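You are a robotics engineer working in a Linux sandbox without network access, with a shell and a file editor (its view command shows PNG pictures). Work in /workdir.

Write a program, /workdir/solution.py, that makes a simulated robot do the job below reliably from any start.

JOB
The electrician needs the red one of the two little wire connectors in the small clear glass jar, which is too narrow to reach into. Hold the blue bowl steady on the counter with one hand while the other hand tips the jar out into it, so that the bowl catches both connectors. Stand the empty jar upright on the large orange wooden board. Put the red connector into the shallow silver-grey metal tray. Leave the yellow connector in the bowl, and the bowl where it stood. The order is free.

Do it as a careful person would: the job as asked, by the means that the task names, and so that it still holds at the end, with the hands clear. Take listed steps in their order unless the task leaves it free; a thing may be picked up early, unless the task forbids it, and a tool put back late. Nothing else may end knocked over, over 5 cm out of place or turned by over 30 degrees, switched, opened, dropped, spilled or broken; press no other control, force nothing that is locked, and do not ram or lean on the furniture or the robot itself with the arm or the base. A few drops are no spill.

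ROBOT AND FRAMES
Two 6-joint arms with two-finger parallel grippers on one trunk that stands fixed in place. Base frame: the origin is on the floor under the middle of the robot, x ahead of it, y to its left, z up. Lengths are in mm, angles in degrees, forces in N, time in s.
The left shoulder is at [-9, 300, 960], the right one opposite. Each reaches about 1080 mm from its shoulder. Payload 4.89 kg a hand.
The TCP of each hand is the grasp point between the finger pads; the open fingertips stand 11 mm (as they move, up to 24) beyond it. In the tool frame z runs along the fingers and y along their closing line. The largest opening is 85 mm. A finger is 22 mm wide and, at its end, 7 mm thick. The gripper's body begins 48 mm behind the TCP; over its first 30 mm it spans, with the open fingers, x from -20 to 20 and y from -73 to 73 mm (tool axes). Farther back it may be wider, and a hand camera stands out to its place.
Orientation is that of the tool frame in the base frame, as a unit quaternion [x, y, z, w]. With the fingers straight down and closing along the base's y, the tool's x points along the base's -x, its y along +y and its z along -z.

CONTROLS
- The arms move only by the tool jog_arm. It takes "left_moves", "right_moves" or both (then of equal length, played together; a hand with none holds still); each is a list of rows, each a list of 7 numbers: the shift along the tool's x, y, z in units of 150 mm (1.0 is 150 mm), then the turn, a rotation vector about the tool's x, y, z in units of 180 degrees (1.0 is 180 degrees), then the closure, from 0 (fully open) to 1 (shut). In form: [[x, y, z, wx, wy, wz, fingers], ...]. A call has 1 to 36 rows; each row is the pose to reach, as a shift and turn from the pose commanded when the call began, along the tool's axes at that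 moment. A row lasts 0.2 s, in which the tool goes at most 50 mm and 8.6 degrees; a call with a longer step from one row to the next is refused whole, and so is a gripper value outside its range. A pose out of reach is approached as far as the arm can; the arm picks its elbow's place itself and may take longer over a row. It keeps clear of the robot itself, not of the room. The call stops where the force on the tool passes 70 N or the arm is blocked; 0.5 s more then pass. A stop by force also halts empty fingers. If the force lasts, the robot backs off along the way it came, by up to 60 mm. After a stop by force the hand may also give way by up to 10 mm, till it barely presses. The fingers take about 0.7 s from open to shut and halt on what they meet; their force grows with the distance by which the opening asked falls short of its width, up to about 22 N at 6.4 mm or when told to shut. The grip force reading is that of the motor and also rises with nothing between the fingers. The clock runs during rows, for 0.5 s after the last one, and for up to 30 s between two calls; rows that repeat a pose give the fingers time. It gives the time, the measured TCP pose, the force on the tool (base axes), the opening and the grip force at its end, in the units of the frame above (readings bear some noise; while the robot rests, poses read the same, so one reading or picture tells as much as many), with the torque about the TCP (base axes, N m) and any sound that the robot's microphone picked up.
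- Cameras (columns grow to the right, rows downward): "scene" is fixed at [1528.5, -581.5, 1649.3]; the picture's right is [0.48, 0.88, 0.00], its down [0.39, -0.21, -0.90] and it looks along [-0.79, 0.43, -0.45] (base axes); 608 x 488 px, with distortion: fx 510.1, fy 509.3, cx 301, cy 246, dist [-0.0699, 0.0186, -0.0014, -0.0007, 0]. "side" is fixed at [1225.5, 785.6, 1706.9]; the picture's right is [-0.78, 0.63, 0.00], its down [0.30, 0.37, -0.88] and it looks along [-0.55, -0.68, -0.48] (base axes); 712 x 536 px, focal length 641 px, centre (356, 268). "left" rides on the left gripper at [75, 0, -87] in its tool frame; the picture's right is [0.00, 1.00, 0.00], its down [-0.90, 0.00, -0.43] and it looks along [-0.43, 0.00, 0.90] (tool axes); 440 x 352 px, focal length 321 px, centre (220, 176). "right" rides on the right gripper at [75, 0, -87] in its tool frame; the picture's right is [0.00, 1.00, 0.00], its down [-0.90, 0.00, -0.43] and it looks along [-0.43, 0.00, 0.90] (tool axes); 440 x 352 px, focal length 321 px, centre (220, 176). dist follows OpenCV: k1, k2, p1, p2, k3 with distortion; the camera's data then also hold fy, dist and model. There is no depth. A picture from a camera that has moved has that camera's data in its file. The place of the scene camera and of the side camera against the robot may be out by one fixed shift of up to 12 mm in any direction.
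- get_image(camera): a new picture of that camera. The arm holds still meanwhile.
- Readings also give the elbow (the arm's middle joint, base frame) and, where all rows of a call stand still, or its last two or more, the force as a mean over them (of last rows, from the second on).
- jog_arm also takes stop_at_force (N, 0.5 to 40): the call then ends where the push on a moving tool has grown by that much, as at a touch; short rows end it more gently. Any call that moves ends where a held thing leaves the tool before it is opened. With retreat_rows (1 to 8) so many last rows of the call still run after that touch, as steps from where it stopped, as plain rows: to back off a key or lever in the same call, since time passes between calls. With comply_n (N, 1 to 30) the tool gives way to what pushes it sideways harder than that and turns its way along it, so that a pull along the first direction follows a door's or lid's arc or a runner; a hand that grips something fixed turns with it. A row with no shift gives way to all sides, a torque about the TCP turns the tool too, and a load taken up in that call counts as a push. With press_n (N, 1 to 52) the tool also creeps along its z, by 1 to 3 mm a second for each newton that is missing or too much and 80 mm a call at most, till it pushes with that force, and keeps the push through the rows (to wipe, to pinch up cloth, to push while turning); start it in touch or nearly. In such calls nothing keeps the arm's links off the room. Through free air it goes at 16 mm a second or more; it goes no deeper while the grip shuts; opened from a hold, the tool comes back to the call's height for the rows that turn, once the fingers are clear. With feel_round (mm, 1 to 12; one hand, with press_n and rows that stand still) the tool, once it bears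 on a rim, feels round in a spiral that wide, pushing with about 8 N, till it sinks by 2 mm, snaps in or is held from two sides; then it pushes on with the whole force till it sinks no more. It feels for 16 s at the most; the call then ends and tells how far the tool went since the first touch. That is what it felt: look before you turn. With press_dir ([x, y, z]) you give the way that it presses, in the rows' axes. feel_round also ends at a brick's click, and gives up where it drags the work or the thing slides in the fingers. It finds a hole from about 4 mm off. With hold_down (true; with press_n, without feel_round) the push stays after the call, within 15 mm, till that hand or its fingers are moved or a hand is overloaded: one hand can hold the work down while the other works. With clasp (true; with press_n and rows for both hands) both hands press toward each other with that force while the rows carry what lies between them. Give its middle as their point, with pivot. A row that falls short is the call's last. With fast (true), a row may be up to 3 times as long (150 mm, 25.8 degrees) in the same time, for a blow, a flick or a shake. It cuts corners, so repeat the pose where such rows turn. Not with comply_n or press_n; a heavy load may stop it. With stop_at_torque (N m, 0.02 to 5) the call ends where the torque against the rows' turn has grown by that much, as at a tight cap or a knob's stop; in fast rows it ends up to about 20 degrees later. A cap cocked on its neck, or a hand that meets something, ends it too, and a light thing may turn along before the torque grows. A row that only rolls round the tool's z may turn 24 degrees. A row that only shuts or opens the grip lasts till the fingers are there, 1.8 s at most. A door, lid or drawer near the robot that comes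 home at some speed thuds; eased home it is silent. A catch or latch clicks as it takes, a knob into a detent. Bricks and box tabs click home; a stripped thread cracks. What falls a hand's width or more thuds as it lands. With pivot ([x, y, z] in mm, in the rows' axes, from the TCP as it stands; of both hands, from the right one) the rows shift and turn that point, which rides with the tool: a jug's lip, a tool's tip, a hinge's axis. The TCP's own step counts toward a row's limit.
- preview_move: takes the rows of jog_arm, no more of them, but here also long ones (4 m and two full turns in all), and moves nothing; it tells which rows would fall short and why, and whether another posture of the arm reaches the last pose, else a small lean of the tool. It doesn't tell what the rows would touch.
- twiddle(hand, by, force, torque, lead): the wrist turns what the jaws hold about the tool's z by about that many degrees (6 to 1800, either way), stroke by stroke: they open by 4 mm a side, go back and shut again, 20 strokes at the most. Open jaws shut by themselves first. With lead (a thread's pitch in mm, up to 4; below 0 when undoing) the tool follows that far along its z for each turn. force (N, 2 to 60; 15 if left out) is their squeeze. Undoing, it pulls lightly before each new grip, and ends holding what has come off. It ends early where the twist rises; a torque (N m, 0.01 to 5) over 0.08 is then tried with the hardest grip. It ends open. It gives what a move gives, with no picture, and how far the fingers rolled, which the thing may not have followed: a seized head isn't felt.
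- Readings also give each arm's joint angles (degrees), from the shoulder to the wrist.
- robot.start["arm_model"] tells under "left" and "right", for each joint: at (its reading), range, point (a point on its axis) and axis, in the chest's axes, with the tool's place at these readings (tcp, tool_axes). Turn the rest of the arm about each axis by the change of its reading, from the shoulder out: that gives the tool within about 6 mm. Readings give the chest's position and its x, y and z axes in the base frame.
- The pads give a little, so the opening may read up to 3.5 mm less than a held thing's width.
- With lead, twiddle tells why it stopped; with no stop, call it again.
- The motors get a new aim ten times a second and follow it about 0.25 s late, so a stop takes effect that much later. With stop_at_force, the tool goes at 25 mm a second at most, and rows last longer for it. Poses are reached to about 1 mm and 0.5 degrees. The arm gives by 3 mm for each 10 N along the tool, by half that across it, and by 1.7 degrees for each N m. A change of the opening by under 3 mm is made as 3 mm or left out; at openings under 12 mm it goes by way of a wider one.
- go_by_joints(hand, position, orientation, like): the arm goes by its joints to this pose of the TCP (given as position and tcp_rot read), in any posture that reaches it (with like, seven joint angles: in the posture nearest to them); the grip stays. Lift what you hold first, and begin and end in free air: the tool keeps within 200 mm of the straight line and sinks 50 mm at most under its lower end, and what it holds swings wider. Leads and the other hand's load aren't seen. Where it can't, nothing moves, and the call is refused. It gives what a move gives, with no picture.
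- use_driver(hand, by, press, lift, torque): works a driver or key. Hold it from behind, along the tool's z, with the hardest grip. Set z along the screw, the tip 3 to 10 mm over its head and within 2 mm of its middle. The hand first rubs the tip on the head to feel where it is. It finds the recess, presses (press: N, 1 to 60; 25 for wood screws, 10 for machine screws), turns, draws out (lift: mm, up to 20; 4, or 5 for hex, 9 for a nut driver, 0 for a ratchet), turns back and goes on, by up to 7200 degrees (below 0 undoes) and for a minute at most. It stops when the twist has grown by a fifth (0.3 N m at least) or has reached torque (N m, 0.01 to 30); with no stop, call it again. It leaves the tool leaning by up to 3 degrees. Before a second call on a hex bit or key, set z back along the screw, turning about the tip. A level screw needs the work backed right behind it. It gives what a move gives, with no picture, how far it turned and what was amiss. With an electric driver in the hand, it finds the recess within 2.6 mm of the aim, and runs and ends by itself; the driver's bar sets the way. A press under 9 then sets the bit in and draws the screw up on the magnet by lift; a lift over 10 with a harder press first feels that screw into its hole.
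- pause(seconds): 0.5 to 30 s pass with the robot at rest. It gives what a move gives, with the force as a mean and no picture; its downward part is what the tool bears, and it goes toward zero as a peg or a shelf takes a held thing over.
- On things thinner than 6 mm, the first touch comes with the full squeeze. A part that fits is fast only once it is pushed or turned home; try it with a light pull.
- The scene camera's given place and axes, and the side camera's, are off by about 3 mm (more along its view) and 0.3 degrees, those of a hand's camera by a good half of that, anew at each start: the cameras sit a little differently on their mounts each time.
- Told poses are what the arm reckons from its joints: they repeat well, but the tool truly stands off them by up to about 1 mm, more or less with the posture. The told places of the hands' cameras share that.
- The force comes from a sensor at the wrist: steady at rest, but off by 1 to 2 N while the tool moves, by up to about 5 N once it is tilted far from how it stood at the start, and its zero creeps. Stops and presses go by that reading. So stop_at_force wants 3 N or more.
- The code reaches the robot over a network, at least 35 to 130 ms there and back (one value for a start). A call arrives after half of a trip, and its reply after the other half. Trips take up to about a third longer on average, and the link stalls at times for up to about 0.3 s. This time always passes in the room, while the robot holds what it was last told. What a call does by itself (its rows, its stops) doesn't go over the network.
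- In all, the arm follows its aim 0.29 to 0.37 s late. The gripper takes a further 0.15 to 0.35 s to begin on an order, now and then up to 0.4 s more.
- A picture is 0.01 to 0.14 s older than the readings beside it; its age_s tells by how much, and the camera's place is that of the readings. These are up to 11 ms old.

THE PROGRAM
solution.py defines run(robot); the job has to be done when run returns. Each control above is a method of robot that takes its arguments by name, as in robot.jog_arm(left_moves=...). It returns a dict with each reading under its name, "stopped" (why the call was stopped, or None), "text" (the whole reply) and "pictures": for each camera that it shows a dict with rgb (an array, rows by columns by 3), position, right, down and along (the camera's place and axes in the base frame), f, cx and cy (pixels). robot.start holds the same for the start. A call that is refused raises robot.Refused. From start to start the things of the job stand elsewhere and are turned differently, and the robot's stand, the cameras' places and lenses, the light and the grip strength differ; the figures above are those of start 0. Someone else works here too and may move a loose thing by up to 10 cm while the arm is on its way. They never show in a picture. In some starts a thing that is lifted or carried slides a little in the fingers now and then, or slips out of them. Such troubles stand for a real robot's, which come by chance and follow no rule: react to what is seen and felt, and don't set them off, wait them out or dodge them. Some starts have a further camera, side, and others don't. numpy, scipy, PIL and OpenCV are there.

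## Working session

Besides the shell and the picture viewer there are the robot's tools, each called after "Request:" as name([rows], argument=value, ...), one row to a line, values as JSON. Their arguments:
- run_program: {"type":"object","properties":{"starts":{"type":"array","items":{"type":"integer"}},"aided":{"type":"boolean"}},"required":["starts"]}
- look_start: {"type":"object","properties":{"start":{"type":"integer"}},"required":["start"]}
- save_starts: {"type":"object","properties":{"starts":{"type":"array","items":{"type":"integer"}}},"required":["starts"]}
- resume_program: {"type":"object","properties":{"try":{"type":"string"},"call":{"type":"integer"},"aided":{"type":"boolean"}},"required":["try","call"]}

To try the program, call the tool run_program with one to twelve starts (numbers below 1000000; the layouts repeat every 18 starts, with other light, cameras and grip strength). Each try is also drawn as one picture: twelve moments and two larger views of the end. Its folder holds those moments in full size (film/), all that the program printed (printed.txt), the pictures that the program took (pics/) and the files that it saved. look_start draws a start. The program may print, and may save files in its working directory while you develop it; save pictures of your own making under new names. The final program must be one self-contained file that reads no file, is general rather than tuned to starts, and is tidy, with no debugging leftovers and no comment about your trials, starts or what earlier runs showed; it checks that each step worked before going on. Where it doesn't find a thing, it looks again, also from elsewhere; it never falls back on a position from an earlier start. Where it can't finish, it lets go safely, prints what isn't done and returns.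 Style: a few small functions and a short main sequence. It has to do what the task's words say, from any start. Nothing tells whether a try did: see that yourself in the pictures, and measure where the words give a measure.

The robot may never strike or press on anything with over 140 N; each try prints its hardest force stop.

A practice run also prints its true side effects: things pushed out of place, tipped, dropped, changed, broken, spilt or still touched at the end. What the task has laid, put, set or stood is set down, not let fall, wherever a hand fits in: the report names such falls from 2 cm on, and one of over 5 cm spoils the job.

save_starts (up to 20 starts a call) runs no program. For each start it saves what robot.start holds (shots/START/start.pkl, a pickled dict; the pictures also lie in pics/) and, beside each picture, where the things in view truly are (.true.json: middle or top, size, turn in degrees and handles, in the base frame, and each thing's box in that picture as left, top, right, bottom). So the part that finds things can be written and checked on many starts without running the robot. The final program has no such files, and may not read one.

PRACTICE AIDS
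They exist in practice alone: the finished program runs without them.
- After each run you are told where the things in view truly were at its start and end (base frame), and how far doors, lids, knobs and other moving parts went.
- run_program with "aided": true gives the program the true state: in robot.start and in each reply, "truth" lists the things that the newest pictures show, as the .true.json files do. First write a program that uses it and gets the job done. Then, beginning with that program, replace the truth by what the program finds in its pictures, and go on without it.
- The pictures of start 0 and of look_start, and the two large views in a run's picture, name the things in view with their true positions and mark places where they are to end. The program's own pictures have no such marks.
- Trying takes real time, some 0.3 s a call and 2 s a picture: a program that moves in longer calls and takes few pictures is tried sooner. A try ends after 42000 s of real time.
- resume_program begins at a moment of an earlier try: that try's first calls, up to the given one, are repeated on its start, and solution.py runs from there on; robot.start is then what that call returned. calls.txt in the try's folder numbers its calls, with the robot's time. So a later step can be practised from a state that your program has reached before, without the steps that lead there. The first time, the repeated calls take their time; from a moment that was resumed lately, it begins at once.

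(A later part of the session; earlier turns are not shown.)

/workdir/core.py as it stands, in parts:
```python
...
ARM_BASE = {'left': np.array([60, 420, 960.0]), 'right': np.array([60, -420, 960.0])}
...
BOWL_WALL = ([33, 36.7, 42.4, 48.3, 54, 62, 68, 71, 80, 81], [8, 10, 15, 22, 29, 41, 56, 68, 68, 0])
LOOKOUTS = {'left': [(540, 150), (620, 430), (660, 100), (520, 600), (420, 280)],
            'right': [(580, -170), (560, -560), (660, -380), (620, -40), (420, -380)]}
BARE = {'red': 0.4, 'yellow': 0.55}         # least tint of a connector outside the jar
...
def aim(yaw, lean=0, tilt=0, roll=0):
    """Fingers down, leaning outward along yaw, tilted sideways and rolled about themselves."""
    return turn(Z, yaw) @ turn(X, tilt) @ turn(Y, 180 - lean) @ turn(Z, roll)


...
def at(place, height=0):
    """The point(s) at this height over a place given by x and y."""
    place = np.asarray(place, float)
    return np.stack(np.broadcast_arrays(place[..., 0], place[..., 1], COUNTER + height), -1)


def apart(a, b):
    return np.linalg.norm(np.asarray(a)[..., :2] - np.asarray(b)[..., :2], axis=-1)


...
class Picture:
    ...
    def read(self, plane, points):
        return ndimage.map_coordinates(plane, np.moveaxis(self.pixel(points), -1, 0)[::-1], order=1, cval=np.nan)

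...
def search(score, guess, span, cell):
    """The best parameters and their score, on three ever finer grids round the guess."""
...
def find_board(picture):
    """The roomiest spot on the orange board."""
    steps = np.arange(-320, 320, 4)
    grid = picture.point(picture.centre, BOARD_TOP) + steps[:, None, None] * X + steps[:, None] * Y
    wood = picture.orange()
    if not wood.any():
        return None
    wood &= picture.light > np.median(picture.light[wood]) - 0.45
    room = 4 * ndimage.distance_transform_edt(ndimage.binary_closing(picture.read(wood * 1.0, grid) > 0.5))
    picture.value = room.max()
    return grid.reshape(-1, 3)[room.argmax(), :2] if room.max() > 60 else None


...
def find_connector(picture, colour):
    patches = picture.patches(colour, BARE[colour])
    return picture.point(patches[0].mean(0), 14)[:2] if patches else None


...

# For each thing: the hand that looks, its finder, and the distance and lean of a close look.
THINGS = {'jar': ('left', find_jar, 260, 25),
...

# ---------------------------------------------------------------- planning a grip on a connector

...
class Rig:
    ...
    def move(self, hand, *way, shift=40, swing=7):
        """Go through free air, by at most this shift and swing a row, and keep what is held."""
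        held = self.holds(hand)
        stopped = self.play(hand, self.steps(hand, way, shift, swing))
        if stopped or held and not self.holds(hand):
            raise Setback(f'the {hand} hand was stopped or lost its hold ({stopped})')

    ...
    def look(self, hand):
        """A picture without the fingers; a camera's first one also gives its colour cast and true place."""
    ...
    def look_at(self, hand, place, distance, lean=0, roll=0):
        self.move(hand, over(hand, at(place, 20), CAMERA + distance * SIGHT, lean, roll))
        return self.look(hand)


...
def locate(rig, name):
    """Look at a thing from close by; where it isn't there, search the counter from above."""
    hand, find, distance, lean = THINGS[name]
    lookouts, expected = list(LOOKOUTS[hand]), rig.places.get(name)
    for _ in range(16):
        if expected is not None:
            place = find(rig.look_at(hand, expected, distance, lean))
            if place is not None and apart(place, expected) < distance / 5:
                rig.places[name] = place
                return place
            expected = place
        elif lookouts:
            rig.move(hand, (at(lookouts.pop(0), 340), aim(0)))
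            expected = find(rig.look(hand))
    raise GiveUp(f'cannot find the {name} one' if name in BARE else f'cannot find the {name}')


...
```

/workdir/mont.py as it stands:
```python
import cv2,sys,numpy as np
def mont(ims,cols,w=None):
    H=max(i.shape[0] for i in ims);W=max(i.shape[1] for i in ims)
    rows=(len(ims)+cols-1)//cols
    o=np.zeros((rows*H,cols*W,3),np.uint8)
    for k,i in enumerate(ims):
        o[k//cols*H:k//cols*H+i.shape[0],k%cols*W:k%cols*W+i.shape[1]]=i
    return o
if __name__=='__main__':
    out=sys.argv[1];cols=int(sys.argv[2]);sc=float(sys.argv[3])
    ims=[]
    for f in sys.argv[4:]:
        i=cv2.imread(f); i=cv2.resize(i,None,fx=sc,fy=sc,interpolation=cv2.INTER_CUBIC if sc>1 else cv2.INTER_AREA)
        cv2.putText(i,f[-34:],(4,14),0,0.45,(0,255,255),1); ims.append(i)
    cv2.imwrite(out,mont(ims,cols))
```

Request:
run_program(starts=[17,4,5,6,8,0], aided=true)

```text
start 17: the program ran to its end; ended at 104 s after 72 calls; force stops 0; side effects: none; picture: runs/007_start17/film.png
truly, at the start (base frame, mm): cereal bowl middle [671.0, -162.0, 1094.0], turned -121.0 degrees; small jar middle [610.0, 0.0, 1103.0], turned -90.0 degrees; veneered shelf board middle [748.0, 305.0, 1084.0], turned -130.0 degrees; wire connector middle [610.0, 8.0, 1076.0], turned -90.0 degrees; drip tray middle [608.0, -553.0, 1071.0], turned 116.0 degrees; wire connector middle [610.0, -8.0, 1076.0], turned -90.0 degrees; drill bit middle [548.0, 123.0, 1063.0], turned -160.0 degrees; drill bit middle [611.0, 75.0, 1063.0], turned -130.0 degrees
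truly, at the end (base frame, mm): cereal bowl middle [673.0, -160.0, 1094.0], turned -123.0 degrees; small jar middle [613.0, -5.0, 1103.0], turned -75.0 degrees; veneered shelf board middle [748.0, 305.0, 1084.0], turned -130.0 degrees; wire connector middle [682.0, -145.0, 1074.0], turned -132.0 degrees; drip tray middle [608.0, -553.0, 1071.0], turned 116.0 degrees; wire connector middle [687.0, -165.0, 1074.0], turned 36.0 degrees; drill bit middle [611.0, 75.0, 1063.0], turned -130.0 degrees; drill bit middle [548.0, 123.0, 1063.0], turned -160.0 degrees; screw case middle [930.0, -150.0, 1074.0], turned -90.0 degrees; plywood offcut middle [746.0, 317.0, 1068.0], turned -132.0 degrees; bit pack middle [900.0, -400.0, 1065.0], turned -90.0 degrees; steel pipe sleeve middle [861.0, 347.0, 1109.0], turned -90.0 degrees
truly, parts that move: first bar clamp release slides from 0 (shut) to 5 (open) mm: -0 at the start, -0 to -0 on the way, -0 at the end
Stopped: cannot find the board. Not done: stand the jar on the board; put the red connector in the tray.

start 4: the program ran to its end; ended at 102 s after 72 calls; force stops 0; side effects: none; picture: runs/007_start4/film.png
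truly, at the start (base frame, mm): cereal bowl middle [794.0, -128.0, 1094.0], turned -180.0 degrees; small jar middle [710.0, 200.0, 1103.0], turned -90.0 degrees; veneered shelf board middle [848.0, 505.0, 1084.0], turned -130.0 degrees; wire connector middle [710.0, 208.0, 1076.0], turned -90.0 degrees; drip tray middle [731.0, -416.0, 1071.0], turned -58.0 degrees; wire connector middle [710.0, 192.0, 1076.0], turned -90.0 degrees
truly, at the end (base frame, mm): cereal bowl middle [797.0, -124.0, 1094.0], turned 177.0 degrees; small jar middle [716.0, 196.0, 1103.0], turned -101.0 degrees; veneered shelf board middle [848.0, 505.0, 1084.0], turned -130.0 degrees; wire connector middle [820.0, -129.0, 1074.0], turned 12.0 degrees; drip tray middle [731.0, -416.0, 1071.0], turned -58.0 degrees; wire connector middle [781.0, -135.0, 1074.0], turned -3.0 degrees; drill bit middle [711.0, 276.0, 1063.0], turned -130.0 degrees; drill bit middle [648.0, 323.0, 1063.0], turned -160.0 degrees; bit pack middle [1000.0, -200.0, 1065.0], turned -90.0 degrees; screw case middle [1030.0, 50.0, 1074.0], turned -90.0 degrees; steel pipe sleeve middle [961.0, 547.0, 1109.0], turned -90.0 degrees
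truly, parts that move: first bar clamp jaw slides from -44 (shut) to 130 (open) mm: 0 at the start, 0 to 0 on the way, 0 at the end
Stopped: cannot find the board. Not done: stand the jar on the board; put the red connector in the tray.

start 5: the program ran to its end; ended at 100 s after 72 calls; force stops 0; side effects: none; picture: runs/007_start5/film.png
truly, at the start (base frame, mm): cereal bowl middle [760.0, -222.0, 1094.0], turned -4.0 degrees; small jar middle [610.0, 0.0, 1103.0], turned -90.0 degrees; veneered shelf board middle [748.0, 305.0, 1084.0], turned -130.0 degrees; wire connector middle [610.0, 8.0, 1076.0], turned -90.0 degrees; drip tray middle [595.0, -620.0, 1071.0], turned 140.0 degrees; wire connector middle [610.0, -8.0, 1076.0], turned -90.0 degrees; drill bit middle [548.0, 123.0, 1063.0], turned -160.0 degrees; drill bit middle [611.0, 75.0, 1063.0], turned -130.0 degrees
truly, at the end (base frame, mm): cereal bowl middle [763.0, -220.0, 1094.0], turned -6.0 degrees; small jar middle [608.0, 1.0, 1103.0], turned -76.0 degrees; veneered shelf board middle [748.0, 305.0, 1084.0], turned -130.0 degrees; wire connector middle [757.0, -227.0, 1074.0], turned -154.0 degrees; drip tray middle [595.0, -620.0, 1071.0], turned 140.0 degrees; wire connector middle [778.0, -230.0, 1074.0], turned 47.0 degrees; drill bit middle [611.0, 75.0, 1063.0], turned -130.0 degrees; drill bit middle [548.0, 123.0, 1063.0], turned -160.0 degrees; bit pack middle [900.0, -400.0, 1065.0], turned -90.0 degrees; screw case middle [930.0, -150.0, 1074.0], turned -90.0 degrees; plywood offcut middle [746.0, 317.0, 1068.0], turned -132.0 degrees; steel pipe sleeve middle [861.0, 347.0, 1109.0], turned -90.0 degrees
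truly, parts that move: first bar clamp release slides from 0 (shut) to 5 (open) mm: -0 at the start, -0 to -0 on the way, -0 at the end
Stopped: cannot find the board. Not done: stand the jar on the board; put the red connector in the tray.

start 6: the program ran to its end; ended at 112 s after 72 calls; force stops 0; side effects: none; picture: runs/007_start6/film.png
truly, at the start (base frame, mm): cereal bowl middle [773.0, -178.0, 1094.0], turned 45.0 degrees; small jar middle [710.0, 100.0, 1103.0], turned -90.0 degrees; veneered shelf board middle [848.0, 405.0, 1084.0], turned -130.0 degrees; wire connector middle [710.0, 108.0, 1076.0], turned -90.0 degrees; drip tray middle [685.0, -394.0, 1071.0], turned 161.0 degrees; wire connector middle [710.0, 92.0, 1076.0], turned -90.0 degrees; drill bit middle [648.0, 223.0, 1063.0], turned -160.0 degrees
truly, at the end (base frame, mm): cereal bowl middle [775.0, -176.0, 1094.0], turned 43.0 degrees; small jar middle [710.0, 100.0, 1103.0], turned -90.0 degrees; veneered shelf board middle [848.0, 405.0, 1084.0], turned -130.0 degrees; wire connector middle [787.0, -194.0, 1074.0], turned -13.0 degrees; drip tray middle [685.0, -394.0, 1071.0], turned 161.0 degrees; wire connector middle [780.0, -175.0, 1074.0], turned 171.0 degrees; drill bit middle [711.0, 175.0, 1063.0], turned -130.0 degrees; drill bit middle [648.0, 223.0, 1063.0], turned -160.0 degrees; bit pack middle [1000.0, -300.0, 1065.0], turned -90.0 degrees; screw case middle [1030.0, -50.0, 1074.0], turned -90.0 degrees; steel pipe sleeve middle [961.0, 447.0, 1109.0], turned -90.0 degrees
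truly, parts that move: first bar clamp jaw slides from -44 (shut) to 130 (open) mm: 0 at the start, 0 to 0 on the way, 0 at the end
Stopped: cannot find the board. Not done: stand the jar on the board; put the red connector in the tray.

start 8: the program ran to its end; ended at 109 s after 72 calls; force stops 0; side effects: none; picture: runs/007_start8/film.png
truly, at the start (base frame, mm): cereal bowl middle [698.0, -124.0, 1094.0], turned -174.0 degrees; small jar middle [660.0, 50.0, 1103.0], turned -90.0 degrees; veneered shelf board middle [798.0, 355.0, 1084.0], turned -130.0 degrees; wire connector middle [660.0, 58.0, 1076.0], turned -90.0 degrees; drip tray middle [637.0, -608.0, 1071.0], turned -134.0 degrees; wire connector middle [660.0, 42.0, 1076.0], turned -90.0 degrees; drill bit middle [598.0, 173.0, 1063.0], turned -160.0 degrees
truly, at the end (base frame, mm): cereal bowl middle [698.0, -122.0, 1094.0], turned -175.0 degrees; small jar middle [660.0, 49.0, 1103.0], turned -90.0 degrees; veneered shelf board middle [798.0, 355.0, 1084.0], turned -130.0 degrees; wire connector middle [718.0, -123.0, 1074.0], turned 25.0 degrees; drip tray middle [637.0, -608.0, 1071.0], turned -134.0 degrees; wire connector middle [682.0, -125.0, 1074.0], turned -72.0 degrees; drill bit middle [661.0, 125.0, 1063.0], turned -130.0 degrees; drill bit middle [598.0, 173.0, 1063.0], turned -160.0 degrees; plywood offcut middle [796.0, 367.0, 1068.0], turned -132.0 degrees; bit pack middle [950.0, -350.0, 1065.0], turned -90.0 degrees; screw case middle [980.0, -100.0, 1074.0], turned -90.0 degrees; steel pipe sleeve middle [911.0, 397.0, 1109.0], turned -90.0 degrees
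truly, parts that move: first bar clamp jaw slides from -44 (shut) to 130 (open) mm: 0 at the start, 0 to 0 on the way, 0 at the end
Stopped: cannot find the board. Not done: stand the jar on the board; put the red connector in the tray.

start 0: the program ran to its end; ended at 105 s after 72 calls; force stops 0; side effects: none; picture: runs/007_start0/film.png
truly, at the start (base frame, mm): cereal bowl middle [799.0, -277.0, 1094.0], turned 38.0 degrees; small jar middle [710.0, 0.0, 1103.0], turned -90.0 degrees; veneered shelf board middle [848.0, 305.0, 1084.0], turned -130.0 degrees; wire connector middle [710.0, 8.0, 1076.0], turned -90.0 degrees; drip tray middle [739.0, -510.0, 1071.0], turned 49.0 degrees; wire connector middle [710.0, -8.0, 1076.0], turned -90.0 degrees; drill bit middle [648.0, 123.0, 1063.0], turned -160.0 degrees
truly, at the end (base frame, mm): cereal bowl middle [804.0, -275.0, 1094.0], turned 33.0 degrees; small jar middle [710.0, -2.0, 1103.0], turned -90.0 degrees; veneered shelf board middle [848.0, 305.0, 1084.0], turned -130.0 degrees; wire connector middle [824.0, -287.0, 1074.0], turned 85.0 degrees; drip tray middle [739.0, -510.0, 1071.0], turned 49.0 degrees; wire connector middle [817.0, -252.0, 1074.0], turned -137.0 degrees; drill bit middle [711.0, 76.0, 1063.0], turned -130.0 degrees; drill bit middle [648.0, 123.0, 1063.0], turned -160.0 degrees; bit pack middle [1000.0, -400.0, 1065.0], turned -90.0 degrees; screw case middle [1030.0, -150.0, 1074.0], turned -90.0 degrees; steel pipe sleeve middle [961.0, 347.0, 1109.0], turned -90.0 degrees
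truly, parts that move: first bar clamp jaw slides from -44 (shut) to 130 (open) mm: 0 at the start, 0 to 0 on the way, 0 at the end
Stopped: cannot find the board. Not done: stand the jar on the board; put the red connector in the tray.
```

```bash
cd /workdir && cat > lg.py <<'E'
import pickle,sys,cv2,re,numpy as np
from mont import mont
def load(d): return pickle.load(open(d+'/log.pkl','rb'))
if __name__=='__main__':
    out,cols,sc,pat=sys.argv[1],int(sys.argv[2]),float(sys.argv[3]),sys.argv[4]
    ims=[]
    for d in sys.argv[5:]:
        for e in load(d):
            if re.search(pat,e[0]) and e[1] in('left','right'):
                i=cv2.resize(np.ascontiguousarray(e[2]['rgb'][...,::-1]),None,fx=sc,fy=sc,interpolation=cv2.INTER_AREA if sc<1 else cv2.INTER_CUBIC)
                cv2.putText(i,d.split('_')[-1][5:]+': '+e[0][:36],(4,14),0,0.42,(0,255,255),1);ims.append(i)
    cv2.imwrite(out,mont(ims,cols))
E
cut -c1-170 runs/007_start4/dbg.txt | head -70; python lg.py v/a.png 4 0.7 '^(4[0-9]|6|8) ' runs/007_start4
```

```text
1 t1.9 locate l n6 [540.7, 150.5, 1399.6] op85.3 F[0.1, 0.0, -0.6]  
2 LOOK left bowl[794, -128, 1094]t0 jar[710, 200, 1103]t0 connector[710, 208, 1076]t0 tray[731, -416, 1071]t0 connector[710, 192, 1076]t0
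   mount_error  [1.87,-1.56,0.26] val  0.1s
   find_jar  [710.57,201.09] val  0.0s
3 t4.1 locate l n7 [645.0, 222.8, 1227.4] op85.3 F[-0.2, -0.4, -0.6]  
4 LOOK left bowl[794, -128, 1094]t0 jar[710, 200, 1103]t0 connector[710, 208, 1076]t0 tray[731, -416, 1071]t0 connector[710, 192, 1076]t0
   find_jar  [710.33,200.51] val  0.0s
5 t6.2 locate l n7 [539.4, 150.2, 1399.6] op85.3 F[-0.4, 0.0, -0.5]  
6 LOOK left bowl[794, -128, 1094]t0 jar[710, 200, 1103]t0 connector[710, 208, 1076]t0 tray[731, -416, 1071]t0 connector[710, 192, 1076]t0
   find_board  None val 45.61 0.0s
7 t8.8 locate l n9 [618.9, 431.0, 1398.7] op85.3 F[0.3, -0.1, -1.0]  
8 LOOK left bowl[794, -128, 1094]t0 jar[710, 200, 1103]t0 connector[710, 208, 1076]t0 tray[731, -416, 1071]t0 connector[710, 192, 1076]t0
   find_board  [804.39,421.08] val 101.98 0.0s
9 t10.3 locate l n4 [702.7, 421.5, 1361.3] op85.3 F[0.0, 0.1, -0.4]  
10 LOOK left bowl[794, -128, 1094]t0 jar[710, 200, 1103]t0 connector[710, 208, 1076]t0 tray[731, -416, 1071]t0 connector[710, 192, 1076]t0
   find_board  [804.45,423.94] val 104.00 0.0s
11 t12.3 locate r n7 [570.2, -168.1, 1398.7] op85.3 F[0.4, -0.5, -0.4]  
12 LOOK right bowl[794, -128, 1094]t0 jar[710, 200, 1103]t0 connector[710, 208, 1076]t0 tray[731, -416, 1071]t0 connector[710, 192, 1076]t0
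   mount_error  [1.01,-1.87,-1.14] val  0.1s
   find_tray  [726.55,-414.81,122.] val 0.82 0.7s
13 t15.6 locate r n9 [717.9, -415.1, 1269.9] op85.3 F[0.2, -0.1, -0.2]  
14 LOOK right bowl[794, -128, 1094]t0 jar[710, 200, 1103]t0 connector[710, 208, 1076]t0 tray[731, -416, 1071]t0 connector[710, 192, 1076]t0
   find_tray  [728.39,-417.2,122.] val 0.95 0.7s
15 t18.2 hold_bowl r n2 [717.7, -414.7, 1270.1] op39.6 F[0.3, 0.3, -0.4]  
16 t20.4 hold_bowl/locate r n9 [587.7, -184.1, 1392.4] op39.6 F[0.2, 0.1, 0.0]  
17 LOOK right bowl[794, -128, 1094]t0 jar[710, 200, 1103]t0 connector[710, 208, 1076]t0 tray[731, -416, 1071]t0 connector[710, 192, 1076]t0
   find_bowl  [794.53,-128.14] val 0.61 0.2s
18 t22.8 hold_bowl/locate r n7 [757.7, -142.9, 1245.5] op39.6 F[0.2, -0.6, 0.2]  
19 LOOK right bowl[794, -128, 1094]t0 jar[710, 200, 1103]t0 connector[710, 208, 1076]t0 tray[731, -416, 1071]t0 connector[710, 192, 1076]t0
   find_bowl  [794.86,-127.45] val 0.81 0.2s
20 t24.9 hold_bowl r n6 [802.0, -207.8, 1183.6] op39.6 F[0.1, -0.1, 1.0]  
21 LOOK right bowl[794, -128, 1094]t0 jar[710, 200, 1103]t0 connector[710, 208, 1076]t0 tray[731, -416, 1071]t0 connector[710, 192, 1076]t0
   find_bowl  [795.78,-127.23] val 0.53 0.2s
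22 t28.5 hold_bowl r n13 [799.6, -198.6, 1129.4] op39.6 F[0.2, -0.3, 0.8]  
23 t30.2 hold_bowl r n2 [799.4, -198.7, 1129.3] op10.4 F[-1.3, -0.9, 0.7]  
24 t32.4 empty_jar/take_jar/locate l n8 [645.2, 222.7, 1227.1] op85.3 F[-0.1, 0.9, -0.1]  
25 LOOK left bowl[798, -124, 1094]t0 jar[710, 200, 1103]t0 connector[710, 208, 1076]t0 tray[731, -416, 1071]t0 connector[710, 192, 1076]t0
   find_jar  [709.97,200.7] val  0.0s
26 t34.4 empty_jar/take_jar l n6 [665.7, 230.5, 1147.2] op85.3 F[-0.6, 0.5, 0.0]  
27 LOOK left bowl[798, -125, 1094]t1 jar[710, 200, 1103]t0 connector[710, 208, 1076]t0 tray[731, -416, 1071]t0 connector[710, 192, 1076]t0
   find_jar  [711.09,199.49] val  0.0s
28 t36.1 empty_jar/take_jar l n5 [709.9, 201.0, 1109.8] op85.3 F[-0.3, 0.4, 0.2]  
29 t38.7 empty_jar/take_jar l n2 [709.9, 201.0, 1109.8] op41.8 F[0.0, 0.5, 0.4]  
30 t40.9 empty_jar/take_jar l n8 [709.6, 201.3, 1209.9] op40.7 F[-0.4, 1.1, -1.5]  
31 t46.0 empty_jar l n22 [820.5, -93.0, 1180.3] op40.7 F[-1.1, 0.8, -0.7]  
32 t50.7 empty_jar l n20 [828.8, -121.1, 1180.0] op40.7 F[-0.3, 1.2, -1.6]  
33 t56.2 empty_jar l n24 [771.5, -41.6, 1210.8] op39.2 F[-0.4, 0.7, -1.5]  
34 LOOK left bowl[798, -125, 1094]t1 jar[774, -44, 1203]t0 connector[820, -129, 1074]t99 tray[731, -416, 1071]t0 connector[781, -135, 1074]t99
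   jar_is_empty  True val  0.0s
35 t59.7 stand_jar/locate l n14 [700.3, 423.1, 1361.3] op38.9 F[-0.1, 0.0, -1.1]  
36 LOOK left bowl[797, -125, 1094]t1 jar[700, 422, 1358]t38 connector[819, -129, 1074]t99 tray[731, -416, 1071]t0 connector[780, -135, 1074]t99
   find_board  [854.99,580.72] val 82.07 0.0s
37 t61.5 stand_jar/locate l n5 [737.0, 557.2, 1352.9] op38.9 F[-0.5, -0.4, -1.4]  
38 LOOK left bowl[797, -124, 1094]t1 jar[737, 556, 1350]t34 connector[820, -129, 1074]t99 tray[731, -416, 1071]t0 connector[780, -135, 1074]t99
   find_board  [833.11,441.95] val 93.04 0.0s
39 t63.2 stand_jar/locate l n5 [712.1, 437.3, 1353.5] op38.9 F[0.0, 0.1, -0.7]  
40 LOOK left bowl[798, -124, 1094]t1 jar[714, 437, 1352]t31 connector[820, -129, 1074]t99 tray[731, -416, 1071]t0 connector[780, -135, 1074]t99
   find_board  [868.09,594.88] val 84.10 0.0s
41 t64.9 stand_jar/locate l n5 [732.1, 565.6, 1343.2] op38.5 F[-0.2, -0.9, -0.6]  
42 LOOK left bowl[797, -124, 1094]t1 jar[735, 565, 1346]t25 connector[820, -129, 1074]t99 tray[731, -416, 1071]t0 connector[780, -135, 1074]t99
   find_board  [851.87,469.23] val 95.41 0.0s
43 t66.5 stand_jar/locate l n4 [731.4, 462.2, 1353.6] op38.5 F[0.3, 0.4, -1.3]  
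44 LOOK left bowl[797, -124, 1094]t1 jar[734, 462, 1356]t30 connector[820, -129, 1074]t99 tray[731, -416, 1071]t0 connector[780, -135, 1074]t99
   find_board  [793.59,405.41] val 82.07 0.0s
45 t67.8 stand_jar/locate l n3 [691.3, 407.1, 1361.2] op38.5 F[0.1, 0.2, -1.0]  
46 LOOK left bowl[797, -124, 1094]t1 jar[694, 406, 1363]t33 connector[820, -129, 1074]t99 tray[731, -416, 1071]t0 connector[780, -135, 1074]t99
   find_board  [852.25,566.96] val 87.82 0.0s
47 t69.5 stand_jar/locate l n5 [733.7, 545.2, 1352.7] op38.5 F[-0.4, -0.8, -0.9]  
48 LOOK left bowl[797, -124, 1094]t1 jar[736, 545, 1355]t30 connector[820, -129, 1074]t99 tray[731, -416, 1071]t0 connector[780, -135, 1074]t99
   find_board  [826.27,438.55] val 96.17 0.0s
```

View /workdir/v/a.png

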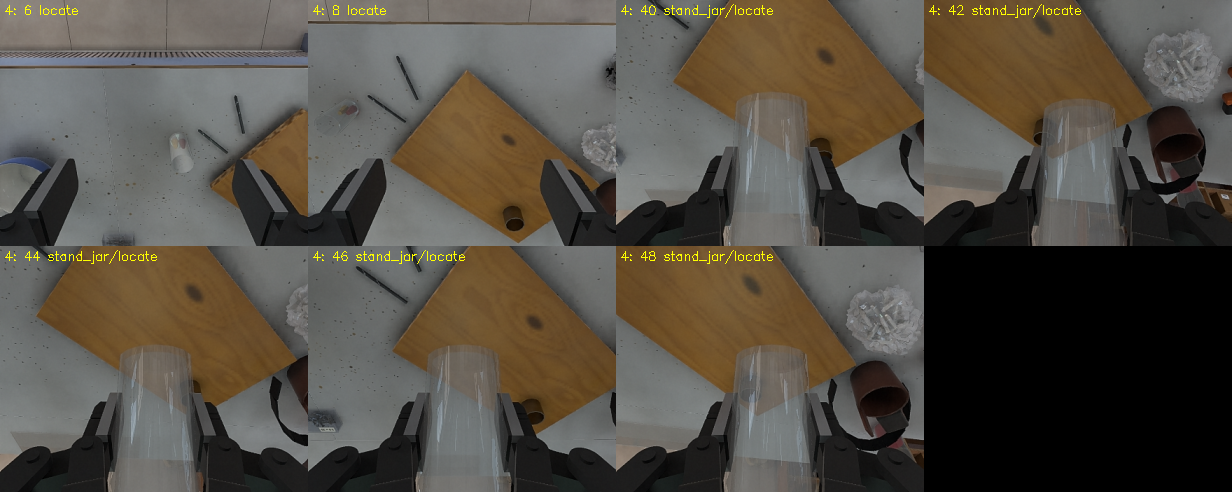

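```bash
cd /workdir && python - <<'E'
s=open('core.py').read()
def rep(a,b):
    global s
    assert a in s,a
    s=s.replace(a,b)
rep("""LOOKOUTS = {'left': [(540, 150), (620, 430), (660, 100), (520, 600), (420, 280)],
            'right': [(580, -170), (560, -560), (660, -380), (620, -40), (420, -380)]}""",
"""LOOKOUTS = {'left': [(630, 130), (720, 420), (760, 0), (680, 640), (520, 280)],
            'right': [(660, -240), (660, -580), (780, -400), (700, -40), (520, -400)]}""")
rep('''    """The roomiest spot on the orange board."""''','''    """The nearest spot on the orange board with plenty of bare wood round it."""''')
rep("""    return grid.reshape(-1, 3)[room.argmax(), :2] if room.max() > 60 else None""",
"""    spots = grid[room >= max(min(room.max(), 85), 60), :2]
    return spots[apart(spots, ARM_BASE['left']).argmin()] if len(spots) else None""")
a=s.index('# For each thing');b=s.index('# ---------------------------------------------------------------- planning')
s=s[:a]+'''# For each thing: the hand that looks, the finder, the distance and lean of a close look,
# and how far off that look's aim it may be found without a further look.
THINGS = {'jar': ('left', find_jar, 260, 25, 45),
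          'board': ('left', find_board, 400, 0, 200),
          'bowl': ('right', find_bowl, 270, 0, 45),
          'tray': ('right', find_tray, 290, 0, 45),
          'red': ('right', lambda picture: find_connector(picture, 'red'), 240, 0, 60),
          'yellow': ('right', lambda picture: find_connector(picture, 'yellow'), 240, 0, 60)}


'''+s[b:]
rep("hand, find, distance, lean = THINGS[name]","hand, find, distance, lean, tolerance = THINGS[name]")
rep("< distance / 5:","< tolerance:")
rep("""            rig.move(hand, (at(lookouts.pop(0), 340), aim(0)))
            expected = find(rig.look(hand))""","""            expected = find(rig.look_at(hand, lookouts.pop(0), 410))""")
open('core.py','w').write(s)
E
cat core.py footer.py > solution.py
```

```text
(no output)
```

Request:
run_program(starts=[17,4,5,8], aided=true)

```text
start 17: the program ran to its end; ended at 131 s after 75 calls; force stops 0; side effects: none; picture: runs/008_start17/film.png
truly, at the start (base frame, mm): cereal bowl middle [671.0, -162.0, 1094.0], turned -121.0 degrees; small jar middle [610.0, 0.0, 1103.0], turned -90.0 degrees; veneered shelf board middle [748.0, 305.0, 1084.0], turned -130.0 degrees; wire connector middle [610.0, 8.0, 1076.0], turned -90.0 degrees; drip tray middle [608.0, -553.0, 1071.0], turned 116.0 degrees; wire connector middle [610.0, -8.0, 1076.0], turned -90.0 degrees; drill bit middle [548.0, 123.0, 1063.0], turned -160.0 degrees; drill bit middle [611.0, 75.0, 1063.0], turned -130.0 degrees
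truly, at the end (base frame, mm): cereal bowl middle [673.0, -160.0, 1094.0], turned -122.0 degrees; small jar middle [758.0, 375.0, 1135.0], turned -33.0 degrees; veneered shelf board middle [748.0, 305.0, 1084.0], turned -130.0 degrees; wire connector middle [600.0, -553.0, 1070.0], turned 3.0 degrees; drip tray middle [608.0, -553.0, 1071.0], turned 116.0 degrees; wire connector middle [658.0, -177.0, 1074.0], turned 33.0 degrees; plywood offcut middle [746.0, 317.0, 1068.0], turned -132.0 degrees; wall plug bag middle [683.0, 535.0, 1107.0], turned -130.0 degrees; steel pipe sleeve middle [861.0, 347.0, 1109.0], turned -90.0 degrees; screw bag middle [539.0, 532.0, 1080.0], turned -125.0 degrees; drill bit middle [611.0, 75.0, 1063.0], turned -130.0 degrees; screw case middle [930.0, -150.0, 1074.0], turned -90.0 degrees; first bar clamp release middle [626.0, 652.0, 1072.0], slid to -0.0 (shut 0.0, open 5.0); drill bit middle [548.0, 123.0, 1063.0], turned -160.0 degrees; tool belt middle [864.0, 604.0, 1122.0], turned -132.0 degrees; first bar clamp jaw middle [613.0, 691.0, 1072.0], slid to 0.0 (shut -44.0, open 130.0)
truly, parts that move: first bar clamp release slides from 0 (shut) to 5 (open) mm: -0 at the start, -0 to -0 on the way, -0 at the end; first bar clamp jaw slides from -44 (shut) to 130 (open) mm: 0 at the start, 0 to 0 on the way, 0 at the end
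Done.

start 4: the program ran to its end; ended at 46 s after 34 calls; force stops 0; side effects: none; picture: runs/008_start4/film.png
truly, at the start (base frame, mm): cereal bowl middle [794.0, -128.0, 1094.0], turned -180.0 degrees; small jar middle [710.0, 200.0, 1103.0], turned -90.0 degrees; veneered shelf board middle [848.0, 505.0, 1084.0], turned -130.0 degrees; wire connector middle [710.0, 208.0, 1076.0], turned -90.0 degrees; drip tray middle [731.0, -416.0, 1071.0], turned -58.0 degrees; wire connector middle [710.0, 192.0, 1076.0], turned -90.0 degrees
truly, at the end (base frame, mm): cereal bowl middle [799.0, -124.0, 1094.0], turned 175.0 degrees; small jar middle [707.0, 198.0, 1103.0], turned -107.0 degrees; veneered shelf board middle [848.0, 505.0, 1084.0], turned -130.0 degrees; wire connector middle [710.0, 206.0, 1076.0], turned -109.0 degrees; drip tray middle [731.0, -416.0, 1071.0], turned -58.0 degrees; wire connector middle [706.0, 190.0, 1076.0], turned -112.0 degrees; drill bit middle [711.0, 276.0, 1063.0], turned -130.0 degrees; drill bit middle [648.0, 323.0, 1063.0], turned -160.0 degrees; bit pack middle [1000.0, -200.0, 1065.0], turned -90.0 degrees; screw case middle [1030.0, 50.0, 1074.0], turned -90.0 degrees; steel pipe sleeve middle [961.0, 547.0, 1109.0], turned -90.0 degrees
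empty_jar: the left hand was stopped or lost its hold (stopped in row 7 (left hand): the held thing left the tool; the commanded pose is now the measured one)
Stopped: the left hand was stopped or lost its hold (None). Not done: empty the jar into the bowl; stand the jar on the board; put the red connector in the tray.

start 5: the program ran to its end; ended at 126 s after 75 calls; force stops 0; side effects: none; picture: runs/008_start5/film.png
truly, at the start (base frame, mm): cereal bowl middle [760.0, -222.0, 1094.0], turned -4.0 degrees; small jar middle [610.0, 0.0, 1103.0], turned -90.0 degrees; veneered shelf board middle [748.0, 305.0, 1084.0], turned -130.0 degrees; wire connector middle [610.0, 8.0, 1076.0], turned -90.0 degrees; drip tray middle [595.0, -620.0, 1071.0], turned 140.0 degrees; wire connector middle [610.0, -8.0, 1076.0], turned -90.0 degrees; drill bit middle [548.0, 123.0, 1063.0], turned -160.0 degrees; drill bit middle [611.0, 75.0, 1063.0], turned -130.0 degrees
truly, at the end (base frame, mm): cereal bowl middle [762.0, -219.0, 1094.0], turned -6.0 degrees; small jar middle [754.0, 369.0, 1135.0], turned -42.0 degrees; veneered shelf board middle [748.0, 305.0, 1084.0], turned -130.0 degrees; wire connector middle [591.0, -622.0, 1070.0], turned -20.0 degrees; drip tray middle [595.0, -620.0, 1071.0], turned 140.0 degrees; wire connector middle [752.0, -205.0, 1074.0], turned 58.0 degrees; plywood offcut middle [746.0, 317.0, 1068.0], turned -132.0 degrees; wall plug bag middle [683.0, 535.0, 1107.0], turned -130.0 degrees; screw case middle [930.0, -150.0, 1074.0], turned -90.0 degrees; steel pipe sleeve middle [861.0, 347.0, 1109.0], turned -90.0 degrees; screw bag middle [539.0, 532.0, 1080.0], turned -125.0 degrees; bit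 pack middle [900.0, -400.0, 1065.0], turned -90.0 degrees; first bar clamp release middle [626.0, 653.0, 1072.0], slid to -0.0 (shut 0.0, open 5.0); drill bit middle [548.0, 123.0, 1063.0], turned -160.0 degrees; tool belt middle [864.0, 604.0, 1122.0], turned -132.0 degrees; drill bit middle [611.0, 75.0, 1063.0], turned -130.0 degrees
truly, parts that move: first bar clamp release slides from 0 (shut) to 5 (open) mm: -0 at the start, -0 to -0 on the way, -0 at the end; first bar clamp jaw slides from -44 (shut) to 130 (open) mm: 0 at the start, 0 to 0 on the way, 0 at the end
Done.

start 8: the program ran to its end; ended at 171 s after 91 calls; force stops 0; side effects: none; picture: runs/008_start8/film.png
truly, at the start (base frame, mm): cereal bowl middle [698.0, -124.0, 1094.0], turned -174.0 degrees; small jar middle [660.0, 50.0, 1103.0], turned -90.0 degrees; veneered shelf board middle [798.0, 355.0, 1084.0], turned -130.0 degrees; wire connector middle [660.0, 58.0, 1076.0], turned -90.0 degrees; drip tray middle [637.0, -608.0, 1071.0], turned -134.0 degrees; wire connector middle [660.0, 42.0, 1076.0], turned -90.0 degrees; drill bit middle [598.0, 173.0, 1063.0], turned -160.0 degrees
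truly, at the end (base frame, mm): cereal bowl middle [698.0, -123.0, 1094.0], turned -175.0 degrees; small jar middle [793.0, 425.0, 1135.0], turned -43.0 degrees; veneered shelf board middle [798.0, 355.0, 1084.0], turned -130.0 degrees; wire connector middle [634.0, -612.0, 1070.0], turned -122.0 degrees; drip tray middle [637.0, -608.0, 1071.0], turned -134.0 degrees; wire connector middle [704.0, -119.0, 1074.0], turned -137.0 degrees; plywood offcut middle [796.0, 367.0, 1068.0], turned -132.0 degrees; wall plug bag middle [733.0, 585.0, 1107.0], turned -130.0 degrees; steel pipe sleeve middle [911.0, 397.0, 1109.0], turned -90.0 degrees; screw bag middle [589.0, 582.0, 1080.0], turned -125.0 degrees; drill bit middle [661.0, 125.0, 1063.0], turned -130.0 degrees; screw case middle [980.0, -100.0, 1074.0], turned -90.0 degrees; drill bit middle [598.0, 173.0, 1063.0], turned -160.0 degrees; tool belt middle [914.0, 654.0, 1122.0], turned -132.0 degrees; first bar clamp jaw middle [663.0, 741.0, 1072.0], slid to 0.0 (shut -44.0, open 130.0); bar clamp middle [664.0, 701.0, 1072.0], turned -152.0 degrees
truly, parts that move: first bar clamp jaw slides from -44 (shut) to 130 (open) mm: 0 at the start, 0 to 0 on the way, 0 at the end
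sort_connectors: the other connector had to be moved aside
Done.
```

```bash
cd /workdir && tail -7 runs/008_start4/dbg.txt | cut -c1-250; grep -n "^29\|^30" runs/007_start4/dbg.txt | cut -c1-150; echo; awk '/release_bowl/{f=1} f' runs/008_start8/dbg.txt | sed 's/sort_connectors.deliver.//; s/jar\[[^]]*\]t[0-9]* //; s/tray\[[^]]*\]t0 //' | cut -c1-170
```

```text
30 t39.6 empty_jar/take_jar l n8 [710.1, 200.3, 1199.2] op30.2 F[-0.1, 0.7, -0.2] stopped in row 7 (left hand): the held thing left the tool; the commanded pose is now the  
>>> empty_jar: the left hand was stopped or lost its hold (stopped in row 7 (left hand): the held thing left the tool; the commanded pose is now the measured one)
31 t40.7 let_go l n2 [709.1, 200.9, 1209.8] op0.0 F[-0.3, 0.5, -0.9]  
>>> Stopped: the left hand was stopped or lost its hold (None). Not done: empty the jar into the bowl; stand the jar on the board; put the red connector in the tray.
32 t42.5 let_go l n2 [709.1, 200.9, 1209.8] op85.3 F[-0.1, 0.4, -0.7]  
33 t44.0 let_go r n2 [801.3, -199.2, 1128.1] op22.0 F[0.2, -0.3, 0.4]  
34 t45.9 let_go r n6 [763.9, -213.4, 1179.0] op22.0 F[0.2, -0.5, 0.5]  
43:29 t38.7 empty_jar/take_jar l n2 [709.9, 201.0, 1109.8] op41.8 F[0.0, 0.5, 0.4]  
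44:30 t40.9 empty_jar/take_jar l n8 [709.6, 201.3, 1209.9] op40.7 F[-0.4, 1.1, -1.5]  

43 t76.4 release_bowl r n2 [697.6, -195.9, 1129.0] op36.4 F[-0.9, 0.8, 2.6]  
44 t78.4 release_bowl r n6 [698.3, -206.4, 1187.7] op36.4 F[-1.5, 0.8, 1.8]  
45 t80.7 locate r n8 [703.2, -122.1, 1223.1] op36.4 F[-0.3, 0.3, -1.5]  
46 LOOK right bowl[698, -123, 1094]t0 connector[681, -134, 1074]t99 connector[680, -119, 1074]t99
   find_connector red [679.59,-134.95] val  0.0s
47 t82.0 locate r n2 [694.3, -125.8, 1251.5] op36.4 F[-0.2, 1.1, -0.7]  
48 LOOK right bowl[698, -123, 1094]t0 connector[681, -134, 1074]t99 connector[680, -119, 1074]t99
   find_bowl  [697.44,-123.66] val 0.83 0.2s
49 t85.5 measure_connectors r n12 [708.5, -136.6, 1183.9] op36.4 F[-0.6, 0.8, -0.6]  
50 LOOK right bowl[698, -123, 1094]t0 connector[681, -134, 1074]t99 connector[680, -119, 1074]t99
51 t90.9 measure_connectors r n23 [695.1, -107.1, 1184.3] op36.4 F[-0.5, 0.6, -1.0]  
52 LOOK right bowl[698, -123, 1094]t0 connector[681, -134, 1074]t99 connector[680, -119, 1074]t99
   fit_connector red ([680.5,-134.19,1074.32],[0.89,0.41,-0.2]) val (9.93,-1.45) 0.2s
   fit_connector yellow ([679.81,-119.3,1073.62],[0.91,0.35,-0.21]) val (21.20,-1.86) 0.2s
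   plan_grip  (0.61,([685.29,-134.47,1097.27],[-0.,-0.28,-0.96]),32.39) val  0.7s
   plan_grip  (0.55,([683.06,-119.55,1096.39],[-0.2,0.35,-0.91]),34.34) val  0.7s
53 t93.9 pick r n2 [695.1, -107.1, 1184.4] op33.1 F[-0.4, 0.5, -0.8]  
54 t95.9 pick r n6 [695.6, -142.3, 1156.0] op33.1 F[-0.2, 0.7, 0.7]  
55 t98.9 pick r n11 [685.9, -125.5, 1110.7] op33.1 F[-1.0, 0.6, 0.7]  
56 t103.0 pick r n15 [683.4, -118.6, 1095.5] op33.1 F[0.0, 1.9, 2.2] stopped in row 15 (right hand): the force on the tool changed by as much as was asked; the 
57 t104.1 pick r n2 [683.6, -118.6, 1096.5] op33.1 F[-0.3, 1.4, 0.9]  
58 t105.7 pick r n2 [683.6, -118.6, 1096.6] op24.1 F[-0.3, 1.5, 0.9]  
59 t107.7 pick r n6 [699.1, -145.3, 1165.1] op24.1 F[-0.8, 0.5, 0.8]  
60 t111.4 put r n15 [711.3, -115.4, 1120.1] op24.1 F[-1.1, 0.1, -0.1]  
61 t115.2 put r n19 [710.6, -115.7, 1096.5] op24.1 F[-0.8, 0.4, 1.0] stopped in row 16 (right hand): the force on the tool changed by as much as was asked; the 
62 t116.8 put r n2 [710.6, -115.7, 1096.5] op34.1 F[-0.6, 0.4, -0.1]  
63 t119.0 put r n7 [710.9, -115.4, 1176.3] op34.1 F[-0.8, 0.5, -0.8]  
>>> sort_connectors: the other connector had to be moved aside
64 t120.5 let_go r n2 [710.9, -115.4, 1176.3] op39.3 F[-0.7, 0.4, -1.0]  
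65 t121.9 locate r n3 [684.4, -132.6, 1222.7] op39.3 F[-0.4, 0.5, -0.5]  
66 LOOK right bowl[698, -123, 1094]t0 connector[681, -134, 1074]t99 connector[704, -119, 1074]t99
   find_connector red [679.36,-134.96] val  0.0s
67 t123.2 locate r n2 [694.7, -124.8, 1251.7] op39.3 F[-0.8, 0.4, -0.4]  
68 LOOK right bowl[698, -123, 1094]t0 connector[681, -134, 1074]t99 connector[704, -119, 1074]t99
   find_bowl  [697.45,-124.08] val 0.82 0.2s
69 t126.6 measure_connectors r n12 [708.3, -136.9, 1184.0] op39.3 F[-0.5, 0.9, -0.1]  
70 LOOK right bowl[698, -123, 1094]t0 connector[681, -134, 1074]t99 connector[704, -119, 1074]t99
71 t132.1 measure_connectors r n23 [694.7, -108.0, 1184.3] op39.3 F[-0.5, -0.1, -1.1]  
72 LOOK right bowl[698, -123, 1094]t0 connector[681, -134, 1074]t99 connector[704, -119, 1074]t99
   fit_connector red ([680.63,-134.23,1073.58],[0.9,0.41,-0.17]) val (8.91,-1.56) 0.2s
   fit_connector yellow ([703.35,-119.98,1075.91],[0.42,-0.81,-0.41]) val (12.73,-1.84) 0.2s
   plan_grip  (0.17,([680.89,-132.71,1094.14],[-0.12,-0.07,-0.99]),24.60) val  0.8s
73 t134.8 pick r n2 [694.7, -108.1, 1184.3] op24.1 F[-0.5, 0.0, -1.3]  
74 t138.2 pick r n13 [688.1, -128.2, 1158.8] op24.1 F[-0.9, 0.6, -0.3]  
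75 t141.1 pick r n11 [682.8, -131.0, 1109.5] op24.1 F[-0.9, 0.2, -0.7]  
76 t144.7 pick r n15 [681.3, -132.4, 1094.8] op24.1 F[0.5, 0.6, 0.1] stopped in row 15 (right hand): the force on the tool changed by as much as was asked; the 
77 t145.9 pick r n2 [681.3, -132.5, 1095.9] op24.1 F[-0.1, 0.2, -1.5]  
78 t147.4 pick r n2 [681.3, -132.5, 1095.9] op16.0 F[-0.1, 0.0, -1.2]  
79 t149.6 pick r n7 [690.3, -127.2, 1170.3] op16.0 F[0.0, 0.3, -1.8]  
80 t153.2 locate r n14 [623.0, -606.2, 1271.1] op16.0 F[0.6, 0.8, -0.7]  
81 LOOK right bowl[698, -123, 1094]t0 connector[625, -608, 1249]t91 connector[704, -119, 1074]t99
   find_tray  [632.51,-609.24,47.] val 0.93 0.8s
82 t156.2 put r n7 [632.6, -609.6, 1116.4] op16.0 F[-1.1, 0.7, -0.3]  
83 t160.0 put r n19 [632.5, -609.5, 1093.6] op16.0 F[0.2, 0.6, 0.0] stopped in row 16 (right hand): the force on the tool changed by as much as was asked; the 
84 t161.5 put r n2 [632.5, -609.5, 1093.7] op26.4 F[0.0, 0.8, -0.7]  
85 t163.7 put r n7 [632.7, -609.4, 1173.7] op26.4 F[0.1, 0.3, -0.1]  
86 t165.3 locate r n4 [624.2, -606.1, 1270.0] op26.4 F[-0.4, 0.9, -0.1]  
87 LOOK right bowl[698, -123, 1094]t0 connector[634, -612, 1070]t99 connector[704, -119, 1074]t99
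   find_tray  [632.87,-609.75,46.] val 0.93 0.8s
88 t167.5 locate r n3 [637.1, -611.3, 1222.6] op26.4 F[-0.5, 0.5, 0.4]  
89 LOOK right bowl[698, -123, 1094]t0 connector[634, -612, 1070]t99 connector[704, -119, 1074]t99
   find_connector red [630.02,-610.87] val  0.0s
90 t171.1 locate r n14 [701.4, -122.8, 1222.8] op26.4 F[-0.2, 0.0, -1.0]  
91 LOOK right bowl[698, -123, 1094]t0 connector[634, -612, 1070]t99 connector[704, -119, 1074]t99
   find_connector yellow [703.04,-118.8] val  0.0s
>>> Done.
```

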